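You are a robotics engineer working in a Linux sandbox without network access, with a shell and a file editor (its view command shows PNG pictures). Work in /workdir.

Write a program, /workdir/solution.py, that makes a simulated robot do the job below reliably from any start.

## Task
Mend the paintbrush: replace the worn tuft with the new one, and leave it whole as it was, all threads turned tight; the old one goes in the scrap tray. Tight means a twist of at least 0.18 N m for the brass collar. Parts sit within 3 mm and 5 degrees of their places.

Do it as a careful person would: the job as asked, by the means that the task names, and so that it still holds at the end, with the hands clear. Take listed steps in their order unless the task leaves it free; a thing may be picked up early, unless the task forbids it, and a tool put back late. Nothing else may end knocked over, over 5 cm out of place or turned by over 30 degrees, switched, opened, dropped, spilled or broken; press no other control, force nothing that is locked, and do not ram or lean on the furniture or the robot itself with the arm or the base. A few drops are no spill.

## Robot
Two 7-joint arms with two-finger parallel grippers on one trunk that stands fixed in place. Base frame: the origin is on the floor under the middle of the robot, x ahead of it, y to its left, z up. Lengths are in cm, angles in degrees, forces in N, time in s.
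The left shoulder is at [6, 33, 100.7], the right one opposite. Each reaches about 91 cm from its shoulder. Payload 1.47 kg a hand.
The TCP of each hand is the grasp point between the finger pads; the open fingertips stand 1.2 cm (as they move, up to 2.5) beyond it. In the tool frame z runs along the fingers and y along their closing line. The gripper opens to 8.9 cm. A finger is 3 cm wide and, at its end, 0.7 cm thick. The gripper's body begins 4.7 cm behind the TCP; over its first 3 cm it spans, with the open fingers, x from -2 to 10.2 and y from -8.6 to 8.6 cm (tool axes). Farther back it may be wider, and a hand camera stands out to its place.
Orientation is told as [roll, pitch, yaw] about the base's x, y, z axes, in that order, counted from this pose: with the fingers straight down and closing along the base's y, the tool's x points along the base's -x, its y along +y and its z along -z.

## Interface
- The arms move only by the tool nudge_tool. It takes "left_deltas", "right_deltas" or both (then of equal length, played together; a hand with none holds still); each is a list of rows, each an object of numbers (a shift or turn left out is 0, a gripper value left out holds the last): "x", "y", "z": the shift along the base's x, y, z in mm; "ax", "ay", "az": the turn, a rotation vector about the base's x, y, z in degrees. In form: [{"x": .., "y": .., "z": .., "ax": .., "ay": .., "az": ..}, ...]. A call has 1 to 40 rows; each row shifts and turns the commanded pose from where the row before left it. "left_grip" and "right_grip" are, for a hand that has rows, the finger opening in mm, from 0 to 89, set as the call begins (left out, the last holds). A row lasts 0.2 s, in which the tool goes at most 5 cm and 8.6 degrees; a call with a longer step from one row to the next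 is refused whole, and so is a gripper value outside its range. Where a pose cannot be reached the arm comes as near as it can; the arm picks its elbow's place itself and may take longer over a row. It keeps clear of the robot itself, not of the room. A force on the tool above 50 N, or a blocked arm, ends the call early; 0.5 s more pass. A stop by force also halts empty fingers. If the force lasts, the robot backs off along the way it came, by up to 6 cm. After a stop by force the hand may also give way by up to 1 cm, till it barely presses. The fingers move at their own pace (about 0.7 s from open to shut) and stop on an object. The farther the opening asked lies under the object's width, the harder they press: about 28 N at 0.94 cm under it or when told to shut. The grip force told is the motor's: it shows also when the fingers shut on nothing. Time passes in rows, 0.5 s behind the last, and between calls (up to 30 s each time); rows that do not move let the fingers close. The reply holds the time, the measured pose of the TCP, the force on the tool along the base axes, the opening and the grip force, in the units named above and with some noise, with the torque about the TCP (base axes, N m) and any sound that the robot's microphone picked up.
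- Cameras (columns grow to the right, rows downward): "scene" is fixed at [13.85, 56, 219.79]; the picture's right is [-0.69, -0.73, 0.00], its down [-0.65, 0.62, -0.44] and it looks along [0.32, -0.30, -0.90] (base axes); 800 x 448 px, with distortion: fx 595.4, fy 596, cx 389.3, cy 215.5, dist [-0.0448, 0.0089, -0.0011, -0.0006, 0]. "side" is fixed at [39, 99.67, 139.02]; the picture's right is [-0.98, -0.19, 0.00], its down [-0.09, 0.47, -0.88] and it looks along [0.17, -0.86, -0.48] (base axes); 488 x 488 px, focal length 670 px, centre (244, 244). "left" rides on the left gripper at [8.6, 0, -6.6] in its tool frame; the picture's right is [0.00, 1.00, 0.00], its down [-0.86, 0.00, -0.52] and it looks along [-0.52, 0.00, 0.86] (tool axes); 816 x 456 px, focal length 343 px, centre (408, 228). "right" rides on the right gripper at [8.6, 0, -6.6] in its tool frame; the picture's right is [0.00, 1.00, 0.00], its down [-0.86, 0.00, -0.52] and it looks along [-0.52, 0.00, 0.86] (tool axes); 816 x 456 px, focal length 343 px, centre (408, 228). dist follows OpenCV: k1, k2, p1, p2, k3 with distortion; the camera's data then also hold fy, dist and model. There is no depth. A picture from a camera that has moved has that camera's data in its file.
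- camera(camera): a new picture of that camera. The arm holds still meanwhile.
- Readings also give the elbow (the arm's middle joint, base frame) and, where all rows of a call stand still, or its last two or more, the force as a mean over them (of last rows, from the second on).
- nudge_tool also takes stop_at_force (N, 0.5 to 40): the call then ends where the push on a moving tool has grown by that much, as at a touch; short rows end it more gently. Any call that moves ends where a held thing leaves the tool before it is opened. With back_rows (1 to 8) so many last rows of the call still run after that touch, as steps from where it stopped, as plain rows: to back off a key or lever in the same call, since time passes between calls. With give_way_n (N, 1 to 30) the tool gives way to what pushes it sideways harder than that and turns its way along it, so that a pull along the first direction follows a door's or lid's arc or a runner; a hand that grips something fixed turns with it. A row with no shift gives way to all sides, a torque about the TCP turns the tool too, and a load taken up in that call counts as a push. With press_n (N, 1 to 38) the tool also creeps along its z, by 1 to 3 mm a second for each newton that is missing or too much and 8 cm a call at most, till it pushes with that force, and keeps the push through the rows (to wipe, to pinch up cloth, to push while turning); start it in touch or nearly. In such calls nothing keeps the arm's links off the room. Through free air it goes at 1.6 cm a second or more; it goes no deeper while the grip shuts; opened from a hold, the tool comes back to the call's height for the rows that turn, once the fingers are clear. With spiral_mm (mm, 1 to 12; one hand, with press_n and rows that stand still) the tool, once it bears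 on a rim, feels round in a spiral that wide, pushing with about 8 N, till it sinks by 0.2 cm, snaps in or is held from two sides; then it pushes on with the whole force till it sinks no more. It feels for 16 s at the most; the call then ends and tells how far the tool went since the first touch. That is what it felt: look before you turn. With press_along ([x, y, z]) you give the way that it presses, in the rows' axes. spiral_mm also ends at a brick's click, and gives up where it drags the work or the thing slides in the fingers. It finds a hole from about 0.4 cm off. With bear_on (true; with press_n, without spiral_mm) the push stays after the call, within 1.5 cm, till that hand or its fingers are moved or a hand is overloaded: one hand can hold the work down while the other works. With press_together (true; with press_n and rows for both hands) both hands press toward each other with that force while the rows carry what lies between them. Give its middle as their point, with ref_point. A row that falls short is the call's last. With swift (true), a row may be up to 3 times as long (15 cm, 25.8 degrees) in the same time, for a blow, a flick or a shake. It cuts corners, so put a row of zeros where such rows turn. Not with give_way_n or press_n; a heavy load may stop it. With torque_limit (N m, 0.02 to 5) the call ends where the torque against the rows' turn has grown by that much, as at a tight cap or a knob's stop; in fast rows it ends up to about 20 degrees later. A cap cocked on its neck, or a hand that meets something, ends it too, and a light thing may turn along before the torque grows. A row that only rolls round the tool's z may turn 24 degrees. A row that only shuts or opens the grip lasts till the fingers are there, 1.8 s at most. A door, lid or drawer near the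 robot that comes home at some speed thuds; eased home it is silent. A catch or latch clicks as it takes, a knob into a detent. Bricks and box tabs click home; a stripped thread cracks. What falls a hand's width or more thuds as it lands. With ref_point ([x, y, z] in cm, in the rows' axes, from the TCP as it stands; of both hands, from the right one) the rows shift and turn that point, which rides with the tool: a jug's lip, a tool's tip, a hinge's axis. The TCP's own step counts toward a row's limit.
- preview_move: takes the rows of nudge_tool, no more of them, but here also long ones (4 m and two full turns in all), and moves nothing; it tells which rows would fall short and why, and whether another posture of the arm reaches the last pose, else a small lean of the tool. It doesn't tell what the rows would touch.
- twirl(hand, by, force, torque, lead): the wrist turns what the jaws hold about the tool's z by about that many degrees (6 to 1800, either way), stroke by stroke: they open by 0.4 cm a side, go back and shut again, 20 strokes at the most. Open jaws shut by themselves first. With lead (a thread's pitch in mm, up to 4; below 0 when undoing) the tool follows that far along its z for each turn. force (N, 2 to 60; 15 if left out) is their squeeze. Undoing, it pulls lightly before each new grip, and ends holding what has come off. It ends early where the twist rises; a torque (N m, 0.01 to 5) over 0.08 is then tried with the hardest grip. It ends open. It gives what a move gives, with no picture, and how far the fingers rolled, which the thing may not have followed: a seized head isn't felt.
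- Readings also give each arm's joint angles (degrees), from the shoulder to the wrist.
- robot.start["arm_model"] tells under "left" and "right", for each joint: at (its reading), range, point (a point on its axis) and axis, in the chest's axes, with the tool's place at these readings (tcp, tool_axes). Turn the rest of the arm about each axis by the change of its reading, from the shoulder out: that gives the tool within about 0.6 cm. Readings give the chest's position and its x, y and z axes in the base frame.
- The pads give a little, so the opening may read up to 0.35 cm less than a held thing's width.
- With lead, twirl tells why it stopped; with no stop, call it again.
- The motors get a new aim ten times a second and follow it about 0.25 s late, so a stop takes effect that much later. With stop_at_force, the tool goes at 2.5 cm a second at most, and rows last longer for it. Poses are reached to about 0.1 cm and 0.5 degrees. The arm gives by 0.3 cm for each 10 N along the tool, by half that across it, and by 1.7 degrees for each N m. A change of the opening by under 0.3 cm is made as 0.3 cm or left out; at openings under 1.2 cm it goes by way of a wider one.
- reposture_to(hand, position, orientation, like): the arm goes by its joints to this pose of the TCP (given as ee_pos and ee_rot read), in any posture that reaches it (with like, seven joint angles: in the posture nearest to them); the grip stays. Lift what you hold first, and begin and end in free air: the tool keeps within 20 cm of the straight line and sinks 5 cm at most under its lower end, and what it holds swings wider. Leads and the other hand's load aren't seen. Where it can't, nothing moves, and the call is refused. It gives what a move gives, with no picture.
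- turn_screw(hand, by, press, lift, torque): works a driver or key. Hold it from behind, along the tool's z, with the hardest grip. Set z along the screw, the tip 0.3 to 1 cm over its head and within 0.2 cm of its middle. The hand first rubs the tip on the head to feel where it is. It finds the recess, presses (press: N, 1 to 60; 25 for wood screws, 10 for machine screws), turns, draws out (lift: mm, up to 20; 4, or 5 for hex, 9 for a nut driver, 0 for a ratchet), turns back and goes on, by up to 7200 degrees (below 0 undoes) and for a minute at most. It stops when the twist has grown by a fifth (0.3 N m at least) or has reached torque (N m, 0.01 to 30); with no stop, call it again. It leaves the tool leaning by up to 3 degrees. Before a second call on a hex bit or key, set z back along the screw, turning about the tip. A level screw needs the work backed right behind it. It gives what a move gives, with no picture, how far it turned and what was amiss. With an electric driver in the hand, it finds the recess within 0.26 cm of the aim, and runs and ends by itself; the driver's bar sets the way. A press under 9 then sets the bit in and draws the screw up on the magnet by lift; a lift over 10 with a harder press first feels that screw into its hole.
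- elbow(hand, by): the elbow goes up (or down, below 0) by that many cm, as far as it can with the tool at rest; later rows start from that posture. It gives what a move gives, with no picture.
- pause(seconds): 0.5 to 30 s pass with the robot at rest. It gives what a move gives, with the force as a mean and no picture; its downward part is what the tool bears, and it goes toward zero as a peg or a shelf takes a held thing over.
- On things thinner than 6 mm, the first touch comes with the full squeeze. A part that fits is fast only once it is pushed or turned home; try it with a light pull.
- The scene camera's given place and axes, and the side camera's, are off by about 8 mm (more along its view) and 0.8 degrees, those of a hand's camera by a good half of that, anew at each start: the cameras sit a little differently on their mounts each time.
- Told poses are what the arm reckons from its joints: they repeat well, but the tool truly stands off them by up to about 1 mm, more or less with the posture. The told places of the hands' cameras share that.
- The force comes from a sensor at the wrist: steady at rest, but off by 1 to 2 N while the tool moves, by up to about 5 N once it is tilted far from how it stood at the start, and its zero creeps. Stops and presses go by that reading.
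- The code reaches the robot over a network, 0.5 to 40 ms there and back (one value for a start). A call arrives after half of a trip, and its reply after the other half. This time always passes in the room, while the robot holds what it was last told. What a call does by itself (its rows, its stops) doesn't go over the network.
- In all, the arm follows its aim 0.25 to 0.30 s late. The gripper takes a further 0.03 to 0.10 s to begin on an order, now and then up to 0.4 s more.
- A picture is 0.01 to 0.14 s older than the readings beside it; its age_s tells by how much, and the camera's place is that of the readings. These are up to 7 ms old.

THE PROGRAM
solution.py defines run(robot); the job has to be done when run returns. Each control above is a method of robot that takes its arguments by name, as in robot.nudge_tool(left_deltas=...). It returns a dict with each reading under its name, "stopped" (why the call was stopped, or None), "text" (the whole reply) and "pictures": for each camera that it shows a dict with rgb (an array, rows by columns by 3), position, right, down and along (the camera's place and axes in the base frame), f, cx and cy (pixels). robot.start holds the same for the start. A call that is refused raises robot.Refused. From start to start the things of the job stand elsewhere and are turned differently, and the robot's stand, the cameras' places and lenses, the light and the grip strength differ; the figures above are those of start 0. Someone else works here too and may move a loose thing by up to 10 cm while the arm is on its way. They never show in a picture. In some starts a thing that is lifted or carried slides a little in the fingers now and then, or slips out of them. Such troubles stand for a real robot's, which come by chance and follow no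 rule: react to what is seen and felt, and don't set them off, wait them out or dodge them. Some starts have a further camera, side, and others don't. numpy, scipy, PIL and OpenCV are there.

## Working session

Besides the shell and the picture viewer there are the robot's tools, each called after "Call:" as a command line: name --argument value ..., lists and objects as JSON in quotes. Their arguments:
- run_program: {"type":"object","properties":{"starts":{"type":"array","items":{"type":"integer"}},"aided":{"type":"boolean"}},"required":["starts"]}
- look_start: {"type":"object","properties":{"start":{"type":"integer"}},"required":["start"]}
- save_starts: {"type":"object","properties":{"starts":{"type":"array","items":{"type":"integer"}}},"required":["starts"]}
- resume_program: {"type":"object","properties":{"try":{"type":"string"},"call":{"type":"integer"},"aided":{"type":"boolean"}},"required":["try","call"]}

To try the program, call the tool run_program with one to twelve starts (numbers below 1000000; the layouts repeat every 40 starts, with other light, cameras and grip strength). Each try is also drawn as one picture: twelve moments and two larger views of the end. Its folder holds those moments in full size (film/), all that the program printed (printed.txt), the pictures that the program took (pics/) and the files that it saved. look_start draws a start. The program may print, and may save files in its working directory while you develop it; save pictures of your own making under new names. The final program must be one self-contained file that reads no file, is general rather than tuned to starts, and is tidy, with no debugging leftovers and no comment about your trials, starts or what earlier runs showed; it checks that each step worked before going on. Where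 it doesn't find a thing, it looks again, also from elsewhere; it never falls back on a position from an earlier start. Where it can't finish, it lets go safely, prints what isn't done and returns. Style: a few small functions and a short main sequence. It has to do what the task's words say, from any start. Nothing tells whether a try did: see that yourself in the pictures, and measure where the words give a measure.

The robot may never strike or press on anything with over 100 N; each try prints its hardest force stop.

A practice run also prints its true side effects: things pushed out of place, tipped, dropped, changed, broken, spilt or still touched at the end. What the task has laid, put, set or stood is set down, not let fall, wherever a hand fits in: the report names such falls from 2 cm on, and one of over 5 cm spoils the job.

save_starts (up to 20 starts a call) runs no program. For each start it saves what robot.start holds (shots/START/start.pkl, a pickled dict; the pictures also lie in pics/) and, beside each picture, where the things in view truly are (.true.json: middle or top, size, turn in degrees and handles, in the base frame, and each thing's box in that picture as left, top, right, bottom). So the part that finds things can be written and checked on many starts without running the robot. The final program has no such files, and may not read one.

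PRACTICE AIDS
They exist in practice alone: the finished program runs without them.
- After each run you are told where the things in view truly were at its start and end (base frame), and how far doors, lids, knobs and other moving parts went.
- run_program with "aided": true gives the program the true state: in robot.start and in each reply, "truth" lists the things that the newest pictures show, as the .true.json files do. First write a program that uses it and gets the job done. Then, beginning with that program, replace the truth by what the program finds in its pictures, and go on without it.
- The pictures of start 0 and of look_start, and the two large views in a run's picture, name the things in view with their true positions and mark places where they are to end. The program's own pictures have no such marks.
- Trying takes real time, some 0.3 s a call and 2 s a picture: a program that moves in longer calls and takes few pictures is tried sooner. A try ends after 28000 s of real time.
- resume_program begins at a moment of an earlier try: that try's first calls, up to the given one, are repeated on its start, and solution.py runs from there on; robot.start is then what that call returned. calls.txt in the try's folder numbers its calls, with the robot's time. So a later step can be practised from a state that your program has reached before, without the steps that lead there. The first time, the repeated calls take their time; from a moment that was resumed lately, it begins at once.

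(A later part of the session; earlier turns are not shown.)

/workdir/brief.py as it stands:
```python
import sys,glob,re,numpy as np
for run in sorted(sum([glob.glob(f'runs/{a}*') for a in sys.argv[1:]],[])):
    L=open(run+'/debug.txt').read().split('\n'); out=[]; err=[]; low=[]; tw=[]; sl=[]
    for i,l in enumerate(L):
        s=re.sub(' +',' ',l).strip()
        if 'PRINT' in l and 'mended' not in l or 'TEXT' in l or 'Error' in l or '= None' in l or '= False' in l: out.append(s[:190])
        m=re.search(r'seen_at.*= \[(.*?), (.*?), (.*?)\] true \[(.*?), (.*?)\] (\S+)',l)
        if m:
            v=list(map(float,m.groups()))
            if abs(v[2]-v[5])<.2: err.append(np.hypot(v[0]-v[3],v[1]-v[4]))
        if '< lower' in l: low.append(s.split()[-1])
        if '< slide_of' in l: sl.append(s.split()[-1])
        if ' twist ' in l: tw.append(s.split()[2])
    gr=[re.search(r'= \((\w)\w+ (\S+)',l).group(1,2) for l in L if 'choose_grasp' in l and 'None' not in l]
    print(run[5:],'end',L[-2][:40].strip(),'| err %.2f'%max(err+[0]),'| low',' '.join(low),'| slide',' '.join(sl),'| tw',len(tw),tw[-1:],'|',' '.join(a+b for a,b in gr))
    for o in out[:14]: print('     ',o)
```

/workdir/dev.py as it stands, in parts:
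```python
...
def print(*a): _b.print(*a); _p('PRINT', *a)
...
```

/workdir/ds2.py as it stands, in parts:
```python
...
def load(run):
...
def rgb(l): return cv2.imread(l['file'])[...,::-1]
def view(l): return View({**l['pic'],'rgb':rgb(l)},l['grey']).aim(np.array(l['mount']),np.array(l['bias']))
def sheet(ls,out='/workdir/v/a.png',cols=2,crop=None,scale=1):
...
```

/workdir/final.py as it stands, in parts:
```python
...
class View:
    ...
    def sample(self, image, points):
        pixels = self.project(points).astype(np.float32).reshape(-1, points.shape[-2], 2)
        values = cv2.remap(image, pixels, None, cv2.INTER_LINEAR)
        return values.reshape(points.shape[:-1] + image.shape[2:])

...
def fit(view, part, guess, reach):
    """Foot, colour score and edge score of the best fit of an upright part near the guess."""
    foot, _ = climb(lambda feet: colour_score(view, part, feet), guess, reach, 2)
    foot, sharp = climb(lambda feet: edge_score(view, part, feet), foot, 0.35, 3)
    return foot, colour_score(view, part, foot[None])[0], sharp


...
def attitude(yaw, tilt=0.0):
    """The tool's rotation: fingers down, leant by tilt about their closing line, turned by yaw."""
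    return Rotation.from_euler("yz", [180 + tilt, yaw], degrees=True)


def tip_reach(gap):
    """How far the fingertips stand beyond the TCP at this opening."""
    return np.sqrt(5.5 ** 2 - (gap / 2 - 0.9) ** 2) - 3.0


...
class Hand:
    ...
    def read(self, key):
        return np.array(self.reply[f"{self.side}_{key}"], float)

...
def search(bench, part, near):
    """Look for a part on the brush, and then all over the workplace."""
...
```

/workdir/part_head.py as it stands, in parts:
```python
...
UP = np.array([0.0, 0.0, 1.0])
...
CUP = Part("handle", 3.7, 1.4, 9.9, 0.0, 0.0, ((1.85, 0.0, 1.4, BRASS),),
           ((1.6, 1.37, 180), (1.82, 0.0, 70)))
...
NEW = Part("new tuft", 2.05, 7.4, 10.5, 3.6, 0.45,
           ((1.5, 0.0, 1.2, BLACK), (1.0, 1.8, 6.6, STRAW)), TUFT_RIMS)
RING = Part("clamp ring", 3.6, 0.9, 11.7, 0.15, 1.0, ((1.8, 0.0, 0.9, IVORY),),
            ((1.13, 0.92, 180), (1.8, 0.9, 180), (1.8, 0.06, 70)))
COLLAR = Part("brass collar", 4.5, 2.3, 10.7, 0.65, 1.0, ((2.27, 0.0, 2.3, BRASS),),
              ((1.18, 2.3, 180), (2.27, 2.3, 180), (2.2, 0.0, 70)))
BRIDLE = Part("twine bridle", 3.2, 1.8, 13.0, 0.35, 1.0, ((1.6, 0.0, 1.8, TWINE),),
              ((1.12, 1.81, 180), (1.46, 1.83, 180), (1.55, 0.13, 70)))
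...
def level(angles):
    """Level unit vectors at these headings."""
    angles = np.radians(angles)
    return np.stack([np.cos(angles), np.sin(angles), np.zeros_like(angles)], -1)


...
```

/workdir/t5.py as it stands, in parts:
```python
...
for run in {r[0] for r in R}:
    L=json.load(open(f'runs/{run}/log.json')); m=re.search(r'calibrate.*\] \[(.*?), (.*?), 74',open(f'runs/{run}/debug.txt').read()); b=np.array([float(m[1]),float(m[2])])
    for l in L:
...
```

Call:
run_program --starts '[110,112,113,114,116,119,120,121,122,124,125,127]' --aided true

```text
start 110: the program ran to its end; ended at 542 s after 393 calls; force stops 0; side effects: none; picture: runs/020_start110/film.png
truly, at the start (base frame, cm): new tuft middle [66.3, -3.8, 77.7], turned -147.0 degrees; twine bridle middle [60.0, -9.0, 87.9], turned -90.0 degrees; brass collar middle [60.0, -9.0, 85.8], turned -90.0 degrees; worn tuft middle [60.0, -9.0, 88.2], turned -90.0 degrees; scrap tray top [56.6, 9.2, 74.4], turned -71.0 degrees; paintbrush handle middle [60.0, -9.0, 79.9], turned -90.0 degrees; scrap tray middle [56.6, 9.2, 75.3], turned -71.0 degrees
truly, at the end (base frame, cm): new tuft middle [60.0, -9.0, 88.2], turned 7.0 degrees; twine bridle middle [59.9, -8.9, 87.9], turned -81.0 degrees; brass collar middle [60.0, -9.0, 85.8], turned -95.0 degrees; worn tuft middle [56.7, 9.6, 78.1], turned -67.0 degrees; scrap tray top [56.6, 9.2, 74.4], turned -71.0 degrees; madder red t-shirt middle [48.2, 40.4, 76.6], its own corners (two of the hem, then the upper outer ends) [[50.0, 39.7, 74.1], [46.6, 45.5, 74.1], [44.4, 49.1, 74.5], [54.8, 33.1, 74.1]], the middle of its top edge [48.2, 51.9, 74.1], 24% lying open; brush stock middle [51.1, -53.0, 75.1], turned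 -90.0 degrees; locking peg middle [64.1, -46.9, 76.5], turned -90.0 degrees; locking peg middle [64.1, -55.1, 76.5], turned -90.0 degrees; short cane middle [68.7, -51.0, 77.8], turned -90.0 degrees; short cane middle [68.7, -46.9, 77.8], turned -90.0 degrees; short cane middle [68.7, -55.1, 77.8], turned -90.0 degrees; short cane middle [68.7, -42.8, 77.8], turned -90.0 degrees; short cane middle [68.7, -59.2, 77.8], turned -90.0 degrees; rake brush leaflet middle [84.4, -70.0, 87.3], turned -90.0 degrees
Trying again: the clamp ring is not where it was.
The brush is mended.

start 112: the program ran to its end; ended at 513 s after 325 calls; force stops 0; side effects: none; picture: runs/020_start112/film.png
truly, at the start (base frame, cm): new tuft middle [69.2, -13.5, 77.7], turned 96.0 degrees; twine bridle middle [65.0, 1.0, 87.9], turned -90.0 degrees; brass collar middle [65.0, 1.0, 85.8], turned -90.0 degrees; worn tuft middle [65.0, 1.0, 88.2], turned -90.0 degrees; scrap tray top [59.5, 17.7, 74.4], turned -99.0 degrees; paintbrush handle middle [65.0, 1.0, 79.9], turned -90.0 degrees; scrap tray middle [59.5, 17.7, 75.3], turned -99.0 degrees; locking peg middle [69.1, -36.9, 76.5], turned -90.0 degrees
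truly, at the end (base frame, cm): new tuft middle [65.0, 1.0, 88.2], turned 107.0 degrees; twine bridle middle [64.9, 1.0, 87.9], turned -96.0 degrees; brass collar middle [65.0, 1.0, 85.8], turned 62.0 degrees; worn tuft middle [59.3, 18.4, 78.1], turned -75.0 degrees; scrap tray top [59.5, 17.7, 74.4], turned -99.0 degrees; madder red t-shirt middle [53.2, 50.4, 76.6], its own corners (two of the hem, then the upper outer ends) [[55.0, 49.6, 74.1], [51.6, 55.5, 74.1], [49.4, 59.1, 74.5], [59.8, 43.1, 74.1]], the middle of its top edge [53.2, 61.9, 74.1], 24% lying open; brush stock middle [56.1, -43.0, 75.1], turned -90.0 degrees; locking peg middle [69.1, -45.1, 76.5], turned -90.0 degrees; locking peg middle [69.1, -36.9, 76.5], turned -90.0 degrees; short cane middle [73.7, -49.2, 77.8], turned -90.0 degrees; short cane middle [73.7, -45.1, 77.8], turned -90.0 degrees; short cane middle [73.7, -41.0, 77.8], turned -90.0 degrees; short cane middle [73.7, -36.9, 77.8], turned -90.0 degrees; short cane middle [73.7, -32.8, 77.8], turned -90.0 degrees; brush yoke middle [57.0, -78.0, 74.5], turned -87.0 degrees; scrap tray middle [59.5, 17.7, 75.3], turned -99.0 degrees
The brush is mended.

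start 113: the program ran to its end; ended at 454 s after 298 calls; force stops 0; side effects: none; picture: runs/020_start113/film.png
truly, at the start (base frame, cm): new tuft middle [53.7, -17.1, 77.7], turned -63.0 degrees; twine bridle middle [60.0, -4.0, 87.9], turned -90.0 degrees; brass collar middle [60.0, -4.0, 85.8], turned -90.0 degrees; worn tuft middle [60.0, -4.0, 88.2], turned -90.0 degrees; scrap tray top [51.8, 9.2, 74.4], turned -54.0 degrees; scrap tray middle [51.8, 9.2, 75.3], turned -54.0 degrees; paintbrush handle middle [60.0, -4.0, 79.9], turned -90.0 degrees
truly, at the end (base frame, cm): new tuft middle [60.0, -4.0, 88.2], turned -54.0 degrees; twine bridle middle [59.9, -4.1, 87.9], turned -91.0 degrees; brass collar middle [60.0, -4.0, 85.8], turned -92.0 degrees; worn tuft middle [51.4, 9.7, 78.1], turned -76.0 degrees; scrap tray top [51.8, 9.2, 74.4], turned -54.0 degrees; madder red t-shirt middle [48.2, 45.4, 76.6], its own corners (two of the hem, then the upper outer ends) [[50.0, 44.6, 74.1], [46.6, 50.5, 74.1], [44.4, 54.1, 74.5], [54.8, 38.1, 74.1]], the middle of its top edge [48.2, 56.9, 74.1], 24% lying open; brush stock middle [51.1, -48.0, 75.1], turned -90.0 degrees; locking peg middle [64.1, -50.1, 76.5], turned -90.0 degrees; locking peg middle [64.1, -41.9, 76.5], turned -90.0 degrees; short cane middle [68.7, -50.1, 77.8], turned -90.0 degrees; short cane middle [68.7, -46.0, 77.8], turned -90.0 degrees; short cane middle [68.7, -54.2, 77.8], turned -90.0 degrees; short cane middle [68.7, -41.9, 77.8], turned -90.0 degrees; short cane middle [68.7, -37.8, 77.8], turned -90.0 degrees; rake brush leaflet middle [84.4, -65.0, 87.3], turned -90.0 degrees; brush yoke middle [52.0, -83.0, 74.5], turned -87.0 degrees
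The brush is mended.

start 114: the program ran to its end; ended at 455 s after 302 calls; force stops 0; side effects: none; picture: runs/020_start114/film.png
truly, at the start (base frame, cm): new tuft middle [52.3, 0.2, 77.7], turned 7.0 degrees; twine bridle middle [60.0, -9.0, 87.9], turned -90.0 degrees; brass collar middle [60.0, -9.0, 85.8], turned -90.0 degrees; worn tuft middle [60.0, -9.0, 88.2], turned -90.0 degrees; scrap tray top [61.3, 10.3, 74.4], turned -86.0 degrees; paintbrush handle middle [60.0, -9.0, 79.9], turned -90.0 degrees; scrap tray middle [61.3, 10.3, 75.3], turned -86.0 degrees; madder red t-shirt middle [48.2, 40.4, 76.6], its own corners (two of the hem, then the upper outer ends) [[50.0, 39.6, 74.1], [46.6, 45.5, 74.1], [44.4, 49.1, 74.5], [54.8, 33.1, 74.1]], the middle of its top edge [48.2, 51.9, 74.1], 24% lying open
truly, at the end (base frame, cm): new tuft middle [60.0, -9.0, 88.2], turned -6.0 degrees; twine bridle middle [59.9, -9.0, 87.9], turned -110.0 degrees; brass collar middle [60.0, -9.0, 85.8], turned -97.0 degrees; worn tuft middle [61.3, 10.9, 78.1], turned -76.0 degrees; scrap tray top [61.3, 10.3, 74.4], turned -86.0 degrees; madder red t-shirt middle [48.2, 40.4, 76.6], its own corners (two of the hem, then the upper outer ends) [[50.0, 39.6, 74.1], [46.6, 45.5, 74.1], [44.4, 49.1, 74.5], [54.8, 33.1, 74.1]], the middle of its top edge [48.2, 51.9, 74.1], 24% lying open; brush stock middle [51.1, -53.0, 75.1], turned -90.0 degrees; locking peg middle [64.1, -46.9, 76.5], turned -90.0 degrees; locking peg middle [64.1, -55.1, 76.5], turned -90.0 degrees; short cane middle [68.7, -51.0, 77.8], turned -90.0 degrees; short cane middle [68.7, -46.9, 77.8], turned -90.0 degrees; short cane middle [68.7, -55.1, 77.8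], turned -90.0 degrees; short cane middle [68.7, -42.8, 77.8], turned -90.0 degrees; short cane middle [68.7, -59.2, 77.8], turned -90.0 degrees; rake brush leaflet middle [84.4, -70.0, 87.3], turned -90.0 degrees
The brush is mended.

start 116: the program ran to its end; ended at 469 s after 296 calls; force stops 0; side effects: none; picture: runs/020_start116/film.png
truly, at the start (base frame, cm): new tuft middle [59.9, -17.4, 77.7], turned -74.0 degrees; twine bridle middle [60.0, 1.0, 87.9], turned -90.0 degrees; brass collar middle [60.0, 1.0, 85.8], turned -90.0 degrees; worn tuft middle [60.0, 1.0, 88.2], turned -90.0 degrees; scrap tray top [57.0, 19.2, 74.4], turned -78.0 degrees; scrap tray middle [57.0, 19.2, 75.3], turned -78.0 degrees; paintbrush handle middle [60.0, 1.0, 79.9], turned -90.0 degrees
truly, at the end (base frame, cm): new tuft middle [60.0, 1.0, 88.2], turned -60.0 degrees; twine bridle middle [60.0, 1.0, 87.9], turned -90.0 degrees; brass collar middle [60.0, 1.0, 85.8], turned 108.0 degrees; worn tuft middle [57.0, 19.7, 78.1], turned -74.0 degrees; scrap tray top [57.0, 19.2, 74.4], turned -78.0 degrees; madder red t-shirt middle [48.2, 50.4, 76.6], its own corners (two of the hem, then the upper outer ends) [[50.0, 49.6, 74.1], [46.6, 55.5, 74.1], [44.4, 59.1, 74.5], [54.8, 43.1, 74.1]], the middle of its top edge [48.2, 61.9, 74.1], 24% lying open; brush stock middle [51.1, -43.0, 75.1], turned -90.0 degrees; locking peg middle [64.1, -45.1, 76.5], turned -90.0 degrees; short cane middle [68.7, -49.2, 77.8], turned -90.0 degrees; short cane middle [68.7, -45.1, 77.8], turned -90.0 degrees; locking peg middle [64.1, -36.9, 76.5], turned -90.0 degrees; short cane middle [68.7, -41.0, 77.8], turned -90.0 degrees; short cane middle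 [68.7, -36.9, 77.8], turned -90.0 degrees; short cane middle [68.7, -32.8, 77.8], turned -90.0 degrees; brush yoke middle [52.0, -78.0, 74.5], turned -87.0 degrees; rake brush leaflet middle [84.4, -60.0, 87.3], turned -90.0 degrees
The brush is mended.

start 119: the program ran to its end; ended at 527 s after 342 calls; force stops 0; side effects: none; picture: runs/020_start119/film.png
truly, at the start (base frame, cm): new tuft middle [69.0, -6.9, 77.7], turned 72.0 degrees; twine bridle middle [65.0, 1.0, 87.9], turned -90.0 degrees; brass collar middle [65.0, 1.0, 85.8], turned -90.0 degrees; worn tuft middle [65.0, 1.0, 88.2], turned -90.0 degrees; scrap tray top [62.9, 17.3, 74.4], turned -104.0 degrees
truly, at the end (base frame, cm): new tuft middle [65.0, 1.0, 88.2], turned -12.0 degrees; twine bridle middle [65.1, 0.9, 87.9], turned -90.0 degrees; brass collar middle [65.0, 1.0, 85.8], turned 60.0 degrees; worn tuft middle [63.0, 18.0, 78.1], turned -76.0 degrees; scrap tray top [62.9, 17.3, 74.4], turned -104.0 degrees; madder red t-shirt middle [53.2, 50.4, 76.6], its own corners (two of the hem, then the upper outer ends) [[55.0, 49.6, 74.1], [51.6, 55.5, 74.1], [49.4, 59.1, 74.5], [59.8, 43.1, 74.1]], the middle of its top edge [53.2, 61.9, 74.1], 24% lying open; brush stock middle [56.1, -43.0, 75.1], turned -90.0 degrees; locking peg middle [69.1, -45.1, 76.5], turned -90.0 degrees; locking peg middle [69.1, -36.9, 76.5], turned -90.0 degrees; short cane middle [73.7, -49.2, 77.8], turned -90.0 degrees; short cane middle [73.7, -45.1, 77.8], turned -90.0 degrees; short cane middle [73.7, -41.0, 77.8], turned -90.0 degrees; short cane middle [73.7, -36.9, 77.8], turned -90.0 degrees; short cane middle [73.7, -32.8, 77.8], turned -90.0 degrees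; brush yoke middle [57.0, -78.0, 74.5], turned -87.0 degrees; rake brush leaflet middle [89.4, -60.0, 87.3], turned -90.0 degrees
Trying again: the right hand doesn't reach [64.7  1.  95.9].
The brush is mended.

start 120: the program ran to its end; ended at 463 s after 301 calls; force stops 0; side effects: none; picture: runs/020_start120/film.png
truly, at the start (base frame, cm): new tuft middle [66.9, 18.0, 77.7], turned -177.0 degrees; twine bridle middle [65.0, 6.0, 87.9], turned -90.0 degrees; brass collar middle [65.0, 6.0, 85.8], turned -90.0 degrees; worn tuft middle [65.0, 6.0, 88.2], turned -90.0 degrees; scrap tray top [56.0, 24.0, 74.4], turned -59.0 degrees; scrap tray middle [56.0, 24.0, 75.3], turned -59.0 degrees; paintbrush handle middle [65.0, 6.0, 79.9], turned -90.0 degrees
truly, at the end (base frame, cm): new tuft middle [65.0, 6.0, 88.2], turned 73.0 degrees; twine bridle middle [65.0, 5.9, 87.9], turned -91.0 degrees; brass collar middle [65.0, 6.0, 85.8], turned 65.0 degrees; worn tuft middle [55.8, 24.4, 78.1], turned -75.0 degrees; scrap tray top [56.0, 24.0, 74.4], turned -59.0 degrees; madder red t-shirt middle [53.2, 55.4, 76.6], its own corners (two of the hem, then the upper outer ends) [[55.0, 54.7, 74.1], [51.6, 60.5, 74.1], [49.4, 64.1, 74.5], [59.8, 48.1, 74.1]], the middle of its top edge [53.1, 66.9, 74.1], 24% lying open; brush stock middle [56.1, -38.0, 75.1], turned -90.0 degrees; locking peg middle [69.1, -40.1, 76.5], turned -90.0 degrees; short cane middle [73.7, -44.2, 77.8], turned -90.0 degrees; short cane middle [73.7, -40.1, 77.8], turned -90.0 degrees; locking peg middle [69.1, -31.9, 76.5], turned -90.0 degrees; brush yoke middle [57.0, -73.0, 74.5], turned -87.0 degrees; short cane middle [73.7, -36.0, 77.8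], turned -90.0 degrees; scrap tray middle [56.0, 24.0, 75.3], turned -59.0 degrees; short cane middle [73.7, -31.9, 77.8], turned -90.0 degrees; short cane middle [73.7, -27.8, 77.8], turned -90.0 degrees
The brush is mended.

start 121: the program ran to its end; ended at 489 s after 310 calls; force stops 0; side effects: none; picture: runs/020_start121/film.png
truly, at the start (base frame, cm): new tuft middle [66.2, -15.5, 77.7], turned -69.0 degrees; twine bridle middle [60.0, 6.0, 87.9], turned -90.0 degrees; brass collar middle [60.0, 6.0, 85.8], turned -90.0 degrees; worn tuft middle [60.0, 6.0, 88.2], turned -90.0 degrees; scrap tray top [62.7, 25.0, 74.4], turned -86.0 degrees; paintbrush handle middle [60.0, 6.0, 79.9], turned -90.0 degrees; scrap tray middle [62.7, 25.0, 75.3], turned -86.0 degrees; locking peg middle [64.1, -31.9, 76.5], turned -90.0 degrees; short cane middle [68.7, -27.8, 77.8], turned -90.0 degrees; brush stock middle [51.1, -38.0, 75.1], turned -90.0 degrees; short cane middle [68.7, -31.9, 77.8], turned -90.0 degrees; paintbrush leaflet middle [82.1, -0.5, 87.3], turned -84.0 degrees; short cane middle [68.7, -36.0, 77.8], turned -90.0 degrees; locking peg middle [64.1, -40.1, 76.5], turned -90.0 degrees
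truly, at the end (base frame, cm): new tuft middle [60.0, 6.0, 88.2], turned -54.0 degrees; twine bridle middle [60.0, 6.0, 87.9], turned -91.0 degrees; brass collar middle [60.0, 6.0, 85.8], turned 63.0 degrees; worn tuft middle [62.7, 25.5, 78.1], turned -70.0 degrees; scrap tray top [62.7, 25.0, 74.4], turned -86.0 degrees; madder red t-shirt middle [48.2, 55.4, 76.6], its own corners (two of the hem, then the upper outer ends) [[50.0, 54.6, 74.1], [46.6, 60.5, 74.1], [44.4, 64.1, 74.5], [54.8, 48.1, 74.1]], the middle of its top edge [48.2, 66.9, 74.1], 24% lying open; brush stock middle [51.1, -38.0, 75.1], turned -90.0 degrees; locking peg middle [64.1, -40.1, 76.5], turned -90.0 degrees; short cane middle [68.7, -44.2, 77.8], turned -90.0 degrees; short cane middle [68.7, -40.1, 77.8], turned -90.0 degrees; locking peg middle [64.1, -31.9, 76.5], turned -90.0 degrees; short cane middle [68.7, -36.0, 77.8], turned -90.0 degrees; short cane middle [68.7, -31.9, 77.8], turned -90.0 degrees; brush yoke middle [52.0, -73.0, 74.5], turned -87.0 degrees; short cane middle [68.7, -27.8, 77.8], turned -90.0 degrees; rake brush leaflet middle [84.4, -55.0, 87.3], turned -90.0 degrees
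The brush is mended.

start 122: the program ran to its end; ended at 480 s after 324 calls; force stops 0; side effects: none; picture: runs/020_start122/film.png
truly, at the start (base frame, cm): new tuft middle [53.4, -15.3, 77.7], turned -172.0 degrees; twine bridle middle [60.0, 1.0, 87.9], turned -90.0 degrees; brass collar middle [60.0, 1.0, 85.8], turned -90.0 degrees; worn tuft middle [60.0, 1.0, 88.2], turned -90.0 degrees; scrap tray top [51.7, 13.1, 74.4], turned -110.0 degrees; scrap tray middle [51.7, 13.1, 75.3], turned -110.0 degrees; paintbrush handle middle [60.0, 1.0, 79.9], turned -90.0 degrees
truly, at the end (base frame, cm): new tuft middle [60.0, 1.0, 88.2], turned -159.0 degrees; twine bridle middle [59.9, 1.0, 87.9], turned -100.0 degrees; brass collar middle [60.0, 1.0, 85.8], turned 118.0 degrees; worn tuft middle [51.4, 13.7, 78.1], turned -82.0 degrees; scrap tray top [51.7, 13.1, 74.4], turned -110.0 degrees; madder red t-shirt middle [48.2, 50.4, 76.6], its own corners (two of the hem, then the upper outer ends) [[50.0, 49.6, 74.1], [46.6, 55.5, 74.1], [44.4, 59.1, 74.5], [54.8, 43.1, 74.1]], the middle of its top edge [48.2, 61.9, 74.1], 24% lying open; brush stock middle [51.1, -43.0, 75.1], turned -90.0 degrees; locking peg middle [64.1, -45.1, 76.5], turned -90.0 degrees; short cane middle [68.7, -49.2, 77.8], turned -90.0 degrees; short cane middle [68.7, -45.1, 77.8], turned -90.0 degrees; locking peg middle [64.1, -36.9, 76.5], turned -90.0 degrees; short cane middle [68.7, -41.0, 77.8], turned -90.0 degrees; short cane middle [68.7, -36.9, 77.8], turned -90.0 degrees; short cane middle [68.7, -32.8, 77.8], turned -90.0 degrees; brush yoke middle [52.0, -78.0, 74.5], turned -87.0 degrees; rake brush leaflet middle [84.4, -60.0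, 87.3], turned -90.0 degrees
The brush is mended.

start 124: the program ran to its end; ended at 515 s after 323 calls; force stops 0; side effects: none; picture: runs/020_start124/film.png
truly, at the start (base frame, cm): new tuft middle [63.9, -10.8, 77.7], turned 116.0 degrees; twine bridle middle [60.0, 1.0, 87.9], turned -90.0 degrees; brass collar middle [60.0, 1.0, 85.8], turned -90.0 degrees; worn tuft middle [60.0, 1.0, 88.2], turned -90.0 degrees; scrap tray top [64.5, 17.0, 74.4], turned -115.0 degrees; paintbrush handle middle [60.0, 1.0, 79.9], turned -90.0 degrees; brush stock middle [51.1, -43.0, 75.1], turned -90.0 degrees; locking peg middle [64.1, -36.9, 76.5], turned -90.0 degrees; short cane middle [68.7, -32.8, 77.8], turned -90.0 degrees; scrap tray middle [64.5, 17.0, 75.3], turned -115.0 degrees; short cane middle [68.7, -36.9, 77.8], turned -90.0 degrees; madder red t-shirt middle [48.2, 50.4, 76.6], its own corners (two of the hem, then the upper outer ends) [[50.0, 49.7, 74.1], [46.6, 55.5, 74.1], [44.4, 59.1, 74.5], [54.8, 43.1, 74.1]], the middle of its top edge [48.1, 61.9, 74.1], 24% lying open; locking peg middle [64.1, -45.1, 76.5], turned -90.0 degrees; short cane middle [68.7, -41.0, 77.8], turned -90.0 degrees
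truly, at the end (base frame, cm): new tuft middle [60.0, 1.0, 88.2], turned 129.0 degrees; twine bridle middle [60.0, 1.0, 87.9], turned -97.0 degrees; brass collar middle [60.0, 1.0, 85.8], turned 58.0 degrees; worn tuft middle [64.6, 17.7, 78.1], turned -73.0 degrees; scrap tray top [64.5, 17.0, 74.4], turned -115.0 degrees; madder red t-shirt middle [48.2, 50.4, 76.6], its own corners (two of the hem, then the upper outer ends) [[50.0, 49.7, 74.1], [46.6, 55.5, 74.1], [44.4, 59.1, 74.5], [54.8, 43.1, 74.1]], the middle of its top edge [48.1, 61.9, 74.1], 24% lying open; brush stock middle [51.1, -43.0, 75.1], turned -90.0 degrees; locking peg middle [64.1, -45.1, 76.5], turned -90.0 degrees; short cane middle [68.7, -49.2, 77.8], turned -90.0 degrees; short cane middle [68.7, -45.1, 77.8], turned -90.0 degrees; locking peg middle [64.1, -36.9, 76.5], turned -90.0 degrees; short cane middle [68.7, -41.0, 77.8], turned -90.0 degrees; short cane middle [68.7, -36.9, 77.8], turned -90.0 degrees; short cane middle [68.7, -32.8, 77.8], turned -90.0 degrees; brush yoke middle [52.0, -78.0, 74.5], turned -87.0 degrees; rake brush leaflet middle [84.4, -60.0, 87.3], turned -90.0 degrees
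Trying again: the twine bridle is not where it was.
The brush is mended.

start 125: the program ran to its end; ended at 229 s after 136 calls; force stops 0; side effects: none; picture: runs/020_start125/film.png
truly, at the start (base frame, cm): new tuft middle [62.1, -14.1, 77.7], turned -10.0 degrees; twine bridle middle [60.0, 1.0, 87.9], turned -90.0 degrees; brass collar middle [60.0, 1.0, 85.8], turned -90.0 degrees; worn tuft middle [60.0, 1.0, 88.2], turned -90.0 degrees; scrap tray top [49.1, 15.5, 74.4], turned -74.0 degrees; paintbrush handle middle [60.0, 1.0, 79.9], turned -90.0 degrees; scrap tray middle [49.1, 15.5, 75.3], turned -74.0 degrees; locking peg middle [64.1, -36.9, 76.5], turned -90.0 degrees; short cane middle [68.7, -32.8, 77.8], turned -90.0 degrees; brush stock middle [51.1, -43.0, 75.1], turned -90.0 degrees; short cane middle [68.7, -36.9, 77.8], turned -90.0 degrees
truly, at the end (base frame, cm): new tuft middle [62.1, -14.1, 77.7], turned -10.0 degrees; twine bridle middle [48.9, 1.0, 74.9], turned -84.0 degrees; brass collar middle [54.1, -10.1, 75.1], turned -155.0 degrees; worn tuft middle [60.0, 1.0, 88.2], turned -90.0 degrees; scrap tray top [49.1, 15.5, 74.4], turned -74.0 degrees; madder red t-shirt middle [48.2, 50.4, 76.6], its own corners (two of the hem, then the upper outer ends) [[50.0, 49.7, 74.1], [46.6, 55.5, 74.1], [44.4, 59.1, 74.5], [54.8, 43.1, 74.1]], the middle of its top edge [48.1, 61.9, 74.1], 24% lying open; brush stock middle [51.1, -43.0, 75.1], turned -90.0 degrees; locking peg middle [64.1, -45.1, 76.5], turned -90.0 degrees; short cane middle [68.7, -49.2, 77.8], turned -90.0 degrees; short cane middle [68.7, -45.1, 77.8], turned -90.0 degrees; locking peg middle [64.1, -36.9, 76.5], turned -90.0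 degrees; short cane middle [68.7, -41.0, 77.8], turned -90.0 degrees; short cane middle [68.7, -36.9, 77.8], turned -90.0 degrees; short cane middle [68.7, -32.8, 77.8], turned -90.0 degrees; brush yoke middle [52.0, -78.0, 74.5], turned -87.0 degrees; rake brush leaflet middle [84.4, -60.0, 87.3], turned -90.0 degrees
Trying again: the clamp ring doesn't stand where it was put.
Trying again: the clamp ring is not where it was.
Trying again: the clamp ring is not where it was.
Trying again: the clamp ring is not where it was.
Trying again: the clamp ring is not where it was.
Stopped: the clamp ring could not be handled. Not done: take off the clamp ring; put the worn tuft in the scrap tray; set in the new tuft; put back the clamp ring; screw on the brass collar; put back the twine bridle.

start 127: the program ran to its end; ended at 498 s after 314 calls; force stops 0; side effects: none; picture: runs/020_start127/film.png
truly, at the start (base frame, cm): new tuft middle [60.5, 10.1, 77.7], turned -170.0 degrees; twine bridle middle [60.0, 1.0, 87.9], turned -90.0 degrees; brass collar middle [60.0, 1.0, 85.8], turned -90.0 degrees; worn tuft middle [60.0, 1.0, 88.2], turned -90.0 degrees; scrap tray top [57.8, -13.2, 74.4], turned -160.0 degrees; paintbrush handle middle [60.0, 1.0, 79.9], turned -90.0 degrees; scrap tray middle [57.8, -13.2, 75.3], turned -160.0 degrees
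truly, at the end (base frame, cm): new tuft middle [60.0, 1.0, 88.2], turned -68.0 degrees; twine bridle middle [59.9, 0.9, 87.9], turned -90.0 degrees; brass collar middle [60.0, 1.0, 85.8], turned 57.0 degrees; worn tuft middle [57.6, -13.6, 78.1], turned -143.0 degrees; scrap tray top [57.8, -13.2, 74.4], turned -160.0 degrees; madder red t-shirt middle [48.2, 50.4, 76.6], its own corners (two of the hem, then the upper outer ends) [[50.0, 49.7, 74.1], [46.6, 55.5, 74.1], [44.4, 59.1, 74.5], [54.8, 43.1, 74.1]], the middle of its top edge [48.1, 61.9, 74.1], 24% lying open; brush stock middle [51.1, -43.0, 75.1], turned -90.0 degrees; locking peg middle [64.1, -45.1, 76.5], turned -90.0 degrees; short cane middle [68.7, -49.2, 77.8], turned -90.0 degrees; short cane middle [68.7, -45.1, 77.8], turned -90.0 degrees; locking peg middle [64.1, -36.9, 76.5], turned -90.0 degrees; short cane middle [68.7, -41.0, 77.8], turned -90.0 degrees; short cane middle [68.7, -36.9, 77.8], turned -90.0 degrees; short cane middle [68.7, -32.8, 77.8], turned -90.0 degrees; brush yoke middle [52.0, -78.0, 74.5], turned -87.0 degrees; rake brush leaflet middle [84.4, -60.0, 87.3], turned -90.0 degrees
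The brush is mended.
```

```bash
cd /workdir && python brief.py 020
```

```text
020_start110 end 538.7  PRINT The brush is mended. | err 0.25 | low 0.00 0.63 -0.02 0.04 0.75 0.73 0.74 0.69 0.72 0.73 0.71 0.75 0.74 0.73 0.72 0.72 0.71 0.74 0.71 0.73 0.74 0.76 0.75 0.74 0.73 -0.03 0.03 -0.00 0.01 | slide  | tw 15 ['0.35'] | r0 r0 r0 r0 r0 r0 r0 r0
      15.8 < seen_at new tuft [66.55, -3.78, 74.0] 0.60 = None true [66.3, -3.8] 74.0 tilt 0
      338.0 < seen_at clamp ring [47.09, -0.99, 74.0] 1.20 = None true [44.3, -9.9] 74.0 tilt 0
      338.0 PRINT Trying again: the clamp ring is not where it was.
020_start112 end 509.1  PRINT The brush is mended. | err 0.15 | low 0.01 0.10 0.03 -0.06 0.80 0.05 0.04 1.28 -0.04 -0.08 | slide  | tw 27 ['0.37'] | l0 l0 l0 r-12 l0 l0 l0
020_start113 end 450.6  PRINT The brush is mended. | err 0.27 | low 0.08 0.02 0.08 -0.02 -0.05 -0.04 -0.00 -0.03 | slide  | tw 15 ['0.36'] | r0 r0 r0 r0 r0 r0 r0
020_start114 end 452.2  PRINT The brush is mended. | err 0.28 | low 0.02 -0.08 -0.01 -0.01 0.03 -0.03 1.32 0.01 0.00 | slide  | tw 15 ['0.39'] | r0 r0 r-12 r0 r0 r0 r0
020_start116 end 465.9  PRINT The brush is mended. | err 0.13 | low -0.02 0.04 0.01 0.00 -0.07 -0.03 -0.01 0.03 | slide  | tw 15 ['0.39'] | l0 l0 l0 r0 l0 l0 l0
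020_start119 end 524.1  PRINT The brush is mended. | err 0.11 | low 0.05 0.04 -0.02 0.01 0.01 0.00 0.01 -0.01 0.01 | slide  | tw 29 ['0.44'] | l0 l0 l0 r-12 l0 l0 l0 l0
      257.9 PRINT Trying again: the right hand doesn't reach [64.7 1. 95.9].
020_start120 end 460.4  PRINT The brush is mended. | err 0.16 | low 0.03 0.24 -0.04 0.04 0.02 -0.05 0.62 -0.05 | slide  | tw 27 ['0.38'] | l0 l0 l0 l0 l0 l0 l0
020_start121 end 486.2  PRINT The brush is mended. | err 0.15 | low 0.05 0.05 -0.01 0.03 -0.05 0.00 -0.01 -0.01 | slide  | tw 27 ['0.36'] | l0 l0 l0 r0 l0 l0 l0
020_start122 end 477.1  PRINT The brush is mended. | err 0.30 | low -0.07 -0.06 -0.01 0.04 0.04 0.02 1.44 1.46 1.43 1.45 0.02 -0.04 | slide  | tw 29 ['0.41'] | l0 l0 l0 l-12 l0 l0 l0
020_start124 end 511.4  PRINT The brush is mended. | err 0.18 | low 0.00 -0.03 0.02 0.08 0.00 -0.02 1.42 1.37 0.01 -0.01 | slide  | tw 29 ['0.37'] | l0 l0 l0 r0 l0 l0 l0 l0
      475.5 < seen_at twine bridle [49.15, 0.95, 74.0] 1.20 = None true [49.3, 7.8] 74.0 tilt 0
      475.5 PRINT Trying again: the twine bridle is not where it was.
020_start125 end 226.2  PRINT Stopped: the clamp ring co | err 0.11 | low 0.03 0.09 0.03 | slide  | tw 0 [] | r0 r0 r0 r0 r0 r0
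      183.0 < seen_at clamp ring [45.01, -7.07, 74.0] 1.20 = None true [44.9, -7.0] 74.0 tilt 0
      183.0 PRINT Trying again: the clamp ring doesn't stand where it was put.
      185.6 < seen_at clamp ring [50.41, 31.33, 74.0] 0.60 = None true [44.9, -7.0] 74.0 tilt 0
      185.6 < seen_at clamp ring [64.01, 31.33, 74.0] 0.60 = None true [44.9, -7.0] 74.0 tilt 0
      185.6 < seen_at clamp ring [60.41, 31.33, 74.0] 0.60 = None true [44.9, -7.0] 74.0 tilt 0
      185.6 < seen_at clamp ring [67.21, 31.33, 74.0] 0.60 = None true [44.9, -7.0] 74.0 tilt 0
      185.6 < seen_at clamp ring [57.21, 31.33, 74.0] 0.60 = None true [44.9, -7.0] 74.0 tilt 0
      185.6 < seen_at clamp ring [54.01, 31.33, 74.0] 0.60 = None true [44.9, -7.0] 74.0 tilt 0
      185.6 < seen_at clamp ring [72.01, 31.33, 74.0] 0.60 = None true [44.9, -7.0] 74.0 tilt 0
      185.6 < seen_at clamp ring [75.21, 31.33, 74.0] 0.60 = None true [44.9, -7.0] 74.0 tilt 0
      185.6 < spot_part clamp ring () = None true [44.9, -7.0] 74.0 tilt 0
      195.5 < seen_at clamp ring [44.95, -7.07, 74.0] 1.20 = None true [44.9, -7.0] 74.0 tilt 0
      195.5 PRINT Trying again: the clamp ring is not where it was.
      198.1 < seen_at clamp ring [51.21, 31.33, 74.0] 0.60 = None true [44.9, -7.0] 74.0 tilt 0
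020_start127 end 494.6  PRINT The brush is mended. | err 0.14 | low -0.09 0.04 0.01 -0.01 0.02 0.06 0.09 0.02 | slide  | tw 29 ['0.4'] | l0 l0 r0 l0 l0 l0 l0
```

```bash
cd /workdir && grep -n 'clamp ring' runs/020_start125/debug.txt | grep 'fit' | grep -v '31.33' | cut -c1-150 | head; cat > t2.py <<'EOF'
from ds2 import *
A=load('020_start125')
ls=[l for l in A if 182<l['t']<196]
for l in ls:
    v=view(l); t=l['truth'].get('clamp ring'); print(l['run'],l['t'],l['tag'],v.grey)
    if t:
        foot=np.array([*t['centre'][:2],74.0])
        for r,z in (1.45,0.9),(2.6,0),(3.5,0):
            p=foot+r*level(np.arange(0,360,30))+z*UP
            f=v.sample(v.features,p); print(r,np.round(np.median(f,0),3),np.round(f.std(0),3),np.median(v.sample(rgb(l).copy(),p),0))
sheet(ls[:2],cols=2,scale=0.7)
EOF
python t2.py; sed -n '/mount  new tuft/,/mount  clamp/p' runs/020_start110/debug.txt | cut -c1-150 | grep -v lower
```

```text
29: 158.2        < fit  clamp ring [60.01, 0.93, 85.7] 1.20 = ([60.05, 1.03, 85.7] 0.72 0.70) 
33: 183.0        < fit  clamp ring [45.01, -7.07, 74.0] 1.20 = ([44.97, -7.04, 74.0] 0.02 0.82) 
55: 189.9          < fit  clamp ring [44.81, -7.07, 74.0] 0.60 = ([44.95, -7.07, 74.0] 0.84 0.81) 
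62: 195.5        < fit  clamp ring [44.95, -7.07, 74.0] 1.20 = ([44.97, -7.03, 74.0] 0.02 0.82) 
83: 198.1          < fit  clamp ring [54.01, 32.53, 74.0] 0.60 = ([53.32, 32.59, 74.0] 0.43 0.03) 
104: 210.7          < fit  clamp ring [44.81, -7.07, 74.0] 0.60 = ([44.99, -7.05, 74.0] 0.63 0.77) 
111: 215.9        < fit  clamp ring [44.99, -7.05, 74.0] 1.20 = ([44.99, -7.04, 74.0] 0.02 0.81) 
118: 219.0          < fit  clamp ring [44.81, -7.07, 74.0] 0.60 = ([44.96, -7.02, 74.0] 0.53 0.81) 
125: 221.2        < fit  clamp ring [44.96, -7.02, 74.0] 1.20 = ([45.0, -7.03, 74.0] 0.01 0.82) 
130: 224.3          < fit  clamp ring [45.21, -7.07, 74.0] 0.60 = ([44.97, -7.05, 74.0] 0.81 0.81) 
020_start125 183.0 remove put_down [148.21484 141.1892  132.74074]
1.45 [ 0.477 -0.072  0.029] [0.005 0.002 0.005] [232.  238.5 218.5]
2.6 [-0.077 -0.003 -0.002] [0.027 0.007 0.006] [136.5 130.5 122.5]
3.5 [-0.015 -0.008 -0.01 ] [0.013 0.004 0.004] [144.5 139.  131.5]
020_start125 185.6 recover search [148.21484 141.1892  132.74074]
1.45 [ 0.48  -0.072  0.026] [0.004 0.002 0.006] [233.  240.  219.5]
2.6 [-0.079 -0.003 -0.002] [0.026 0.005 0.007] [137. 130. 122.]
3.5 [-0.014 -0.007 -0.012] [0.01  0.003 0.006] [144.5 139.  132. ]
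020_start125 189.9 recover search [148.21484 141.1892  132.74074]
1.45 [0.5  0.03 0.07] [0. 0. 0.] [247.5 252.  228. ]
2.6 [-0.042 -0.006 -0.005] [0.028 0.005 0.006] [141.  135.  128.5]
3.5 [ 0.029 -0.01  -0.015] [0.014 0.004 0.006] [151.  145.  138.5]
020_start125 195.5 remove pick [148.21484 141.1892  132.74074]
1.45 [ 0.42  -0.074  0.029] [0.004 0.003 0.006] [219. 226. 206.]
2.6 [-0.135 -0.003 -0.002] [0.029 0.005 0.005] [129.  122.5 115.5]
3.5 [-0.072 -0.006 -0.009] [0.01  0.003 0.004] [136.  130.5 124. ]
 211.6  > mount  new tuft handle
 211.6    < choose_grasp  new tuft [60.15, -8.98, 84.5] = (right 0 -154.17) 
 211.6    > pick  new tuft (right 0 -154.17)
 217.2        < fit  new tuft [66.36, -3.79, 74.0] 1.20 = ([66.47, -3.78, 74.0] 0.55 0.69) 
 217.2      < seen_at  new tuft [66.36, -3.79, 74.0] 1.20 = [66.47, -3.78, 74.0] true [66.3, -3.8] 74.0 tilt 0
 225.2        < fit  new tuft [66.47, -3.78, 74.0] 1.20 = ([66.4, -3.78, 74.0] 0.58 0.69) 
 225.2      < seen_at  new tuft [66.47, -3.78, 74.0] 1.20 = [66.4, -3.78, 74.0] true [66.3, -3.8] 74.0 tilt 0
 233.9    > put_on  right new tuft handle
 238.7        < fit  handle [60.15, -8.98, 83.9] 0.60 = ([60.2, -9.01, 83.9] 0.59 0.72) 
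 238.7      < seen_at  handle [60.15, -8.98, 83.9] 0.60 = [60.2, -9.01, 83.9] true [60.0, -9.0] 74.6 tilt 0
 326.1      < fit  new tuft [60.15, -8.98, 84.5] 0.60 = ([60.16, -9.0, 84.5] 0.50 0.75) 
 326.1    < seen_at  new tuft [60.15, -8.98, 84.5] 0.60 = [60.16, -9.0, 84.5] true [60.0, -9.0] 84.5 tilt 0
 326.1  > mount  clamp ring new tuft
```

View /workdir/v/a.png

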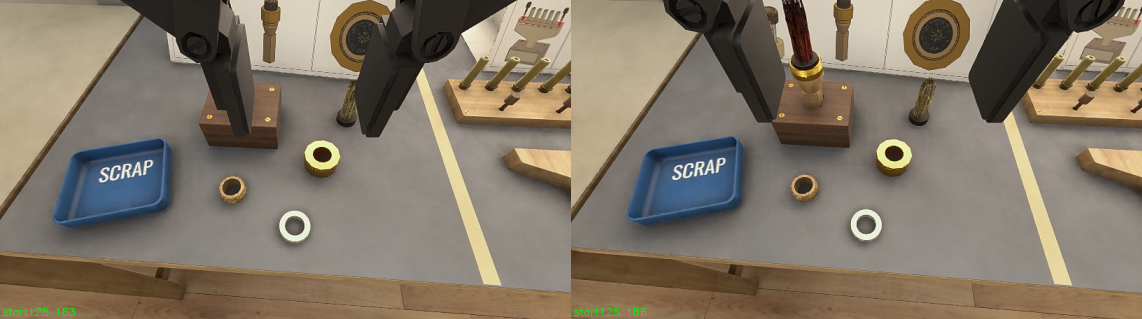

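```bash
cd /workdir && cat > t2.py <<'EOF'
from ds2 import *
ls=[]
for run in sorted(glob.glob('runs/020*'))+['runs/018_start54','runs/018_start62']:
    A=load(os.path.basename(run))
    for l in A:
        t=l['truth'].get('new tuft')
        if l['tag']=='mount put_on' and t and t['foot_top_z'][0]>87:
            yaw=l['rot'][2]; R=Rotation.from_euler('xyz',l['rot'],degrees=True)*attitude(0)
            tilt=-12 if abs(l['rot'][0])+abs(l['rot'][1])>6 else 0
            exp=np.array(l['pos'])+(tip_reach(NEW.width)-1)*R.apply(UP)-(NEW.tips+1)*UP
            f,c,s=fit(view(l),NEW,exp,.6)
            print(run[5:],'gap',l['gap'],'true-exp',np.round(np.array([*t['centre'][:2],t['foot_top_z'][0]])-exp,2),'tilt',t['tilt'],'fit-exp',np.round(f-exp,2)[:2],round(c,2),round(s,2),'yaw',yaw)
            if '110' in run or '112' in run: ls.append(l)
sheet(ls,cols=2,crop=(250,0,570,330),scale=1.6)
EOF
python t2.py
```

```text
020_start110 gap 2.0 true-exp [ 0.09 -0.03 -0.  ] tilt 0 fit-exp [0.31 0.01] 0.5 0.71 yaw -5.7
020_start112 gap 2.03 true-exp [-0.1  -0.08 -0.09] tilt 0 fit-exp [-0.08 -0.1 ] 0.51 0.74 yaw -0.4
020_start113 gap 2.04 true-exp [0.14 0.04 0.03] tilt 0 fit-exp [ 0.11 -0.1 ] 0.59 0.76 yaw -1.8
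020_start114 gap 2.08 true-exp [ 0.08  0.01 -0.07] tilt 0 fit-exp [ 0.01 -0.03] 0.45 0.72 yaw -6.3
020_start116 gap 2.07 true-exp [ 0.01 -0.08  0.02] tilt 0 fit-exp [ 0.1  -0.05] 0.5 0.71 yaw 2.3
020_start119 gap 2.03 true-exp [-0.07  0.04 -0.07] tilt 0 fit-exp [-0.06  0.01] 0.51 0.74 yaw 1.4
020_start120 gap 2.04 true-exp [-0.01 -0.03 -0.  ] tilt 1 fit-exp [ 0.   -0.04] 0.46 0.73 yaw 5.7
020_start121 gap 2.08 true-exp [0.01 0.09 0.02] tilt 0 fit-exp [0.09 0.13] 0.5 0.7 yaw 5.6
020_start122 gap 2.08 true-exp [ 0.06  0.06 -0.07] tilt 0 fit-exp [-0.07  0.08] 0.46 0.78 yaw -0.6
020_start124 gap 2.08 true-exp [ 0.06  0.01 -0.04] tilt 0 fit-exp [ 0.15 -0.02] 0.56 0.71 yaw 2.4
020_start127 gap 2.04 true-exp [-0.03 -0.02 -0.04] tilt 0 fit-exp [-0.05 -0.1 ] 0.46 0.72 yaw -0.8
018_start54 gap 2.04 true-exp [0.06 0.01 0.04] tilt 0 fit-exp [-0.07  0.04] 0.59 0.78 yaw 1.7
018_start62 gap 2.04 true-exp [-0.13  0.19 -0.01] tilt 0 fit-exp [-0.16 -0.02] 0.49 0.69 yaw 2.0
```

View /workdir/v/a.png

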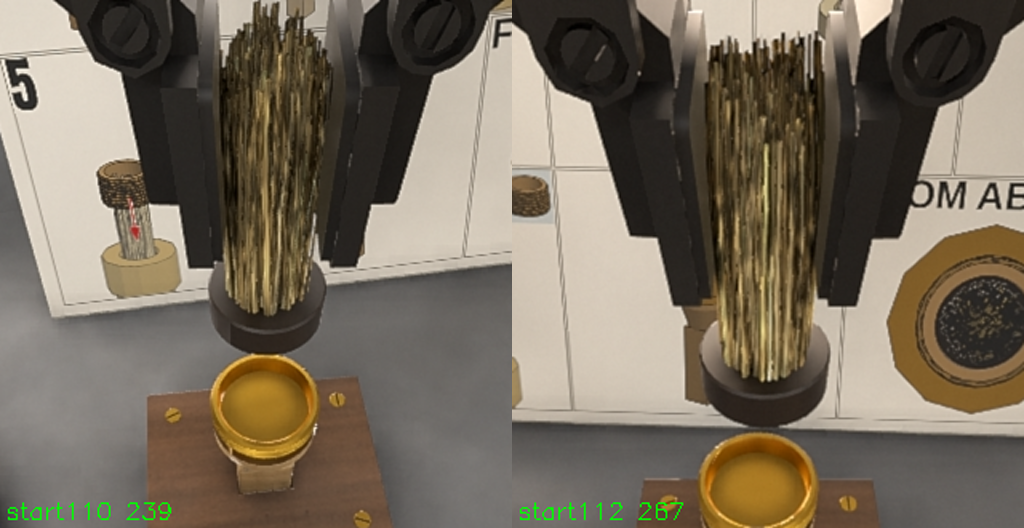

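```bash
cd /workdir && cat > t2.py <<'EOF'
from ds2 import *
import re
R_={}
for run in sorted(glob.glob('runs/020*'))+['runs/018_start54','runs/018_start62']:
    A=load(os.path.basename(run))
    m=re.search(r'calibrate.*\] \[(.*?), (.*?), 74',open(run+'/debug.txt').read()); block=np.array([float(m[1]),float(m[2]),74.])
    for l in A:
        if not l['tag'].endswith('put_on'): continue
        for part,sup in (NEW,CUP),(RING,NEW),(COLLAR,RING),(BRIDLE,COLLAR):
            if abs(l['gap']-part.width)>.19: continue
            t=l['truth'].get(part.name); ts=l['truth'].get(sup.name.replace('handle','paintbrush handle'))
            if not t or not ts: print('no truth',run,part.name,bool(t),bool(ts)); continue
            R=Rotation.from_euler('xyz',l['rot'],degrees=True)*attitude(0)
            exp=np.array(l['pos'])+(tip_reach(part.width)-1)*R.apply(UP)-(part.tips+1)*UP
            v=view(l); f,c,s=fit(v,part,exp,.6); g,_,_=fit(v,sup,block+sup.seat*UP,.6)
            true=np.array(t['centre'][:2])-ts['centre'][:2]
            R_.setdefault(part.name,[]).append([*(true-(exp-block)[:2]),*(f-exp)[:2],*(g-block)[:2],t['foot_top_z'][0]-exp[2],c,s])
for n,r in R_.items():
    r=np.array(r); print(n,len(r),'dz',r[:,6].round(1),'col',r[:,7].min().round(2),'sharp',r[:,8].min().round(2),'mean part off',r[:,2:4].mean(0).round(2))
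    for w1,w2 in (0,0),(.5,0),(1,0),(.5,.5),(1,1),(.7,.7):
        e=np.linalg.norm(r[:,:2]-w2*r[:,2:4]+w1*r[:,4:6],axis=1); print('  ',w1,w2,'rms %.3f max %.2f'%(np.sqrt((e**2).mean()),e.max()))
EOF
python t2.py
```

```text
new tuft 13 dz [-0.  -0.1  0.  -0.1  0.  -0.1 -0.   0.  -0.1 -0.  -0.   0.  -0. ] col 0.45 sharp 0.69 mean part off [ 0.02 -0.01]
   0 0 rms 0.135 max 0.24
   0.5 0 rms 0.131 max 0.26
   1 0 rms 0.137 max 0.29
   0.5 0.5 rms 0.083 max 0.12
   1 1 rms 0.078 max 0.13
   0.7 0.7 rms 0.073 max 0.10
clamp ring 13 dz [-0.  -0.   0.1  0.1  0.   0.   0.  -0.  -0.  -0.  -0.1  0.1  0.1] col 0.5 sharp 0.52 mean part off [0.01 0.02]
   0 0 rms 0.134 max 0.25
   0.5 0 rms 0.127 max 0.28
   1 0 rms 0.126 max 0.32
   0.5 0.5 rms 0.118 max 0.22
   1 1 rms 0.116 max 0.20
   0.7 0.7 rms 0.115 max 0.21
brass collar 13 dz [ 0.   0.   0.  -0.  -0.   0.  -0.7  0.  -0.1 -0.1 -0.   0.   0. ] col 0.35 sharp 0.47 mean part off [-0.06  0.03]
   0 0 rms 0.098 max 0.14
   0.5 0 rms 0.087 max 0.12
   1 0 rms 0.098 max 0.19
   0.5 0.5 rms 0.142 max 0.43
   1 1 rms 0.241 max 0.83
   0.7 0.7 rms 0.179 max 0.59
twine bridle 13 dz [-0.   0.   0.  -0.1 -0.1 -0.  -0.   0.  -0.  -0.1 -0.  -0.  -0. ] col 0.43 sharp 0.65 mean part off [-0.03  0.02]
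   0 0 rms 0.112 max 0.19
   0.5 0 rms 0.106 max 0.17
   1 0 rms 0.110 max 0.17
   0.5 0.5 rms 0.080 max 0.14
   1 1 rms 0.069 max 0.13
   0.7 0.7 rms 0.072 max 0.13
```

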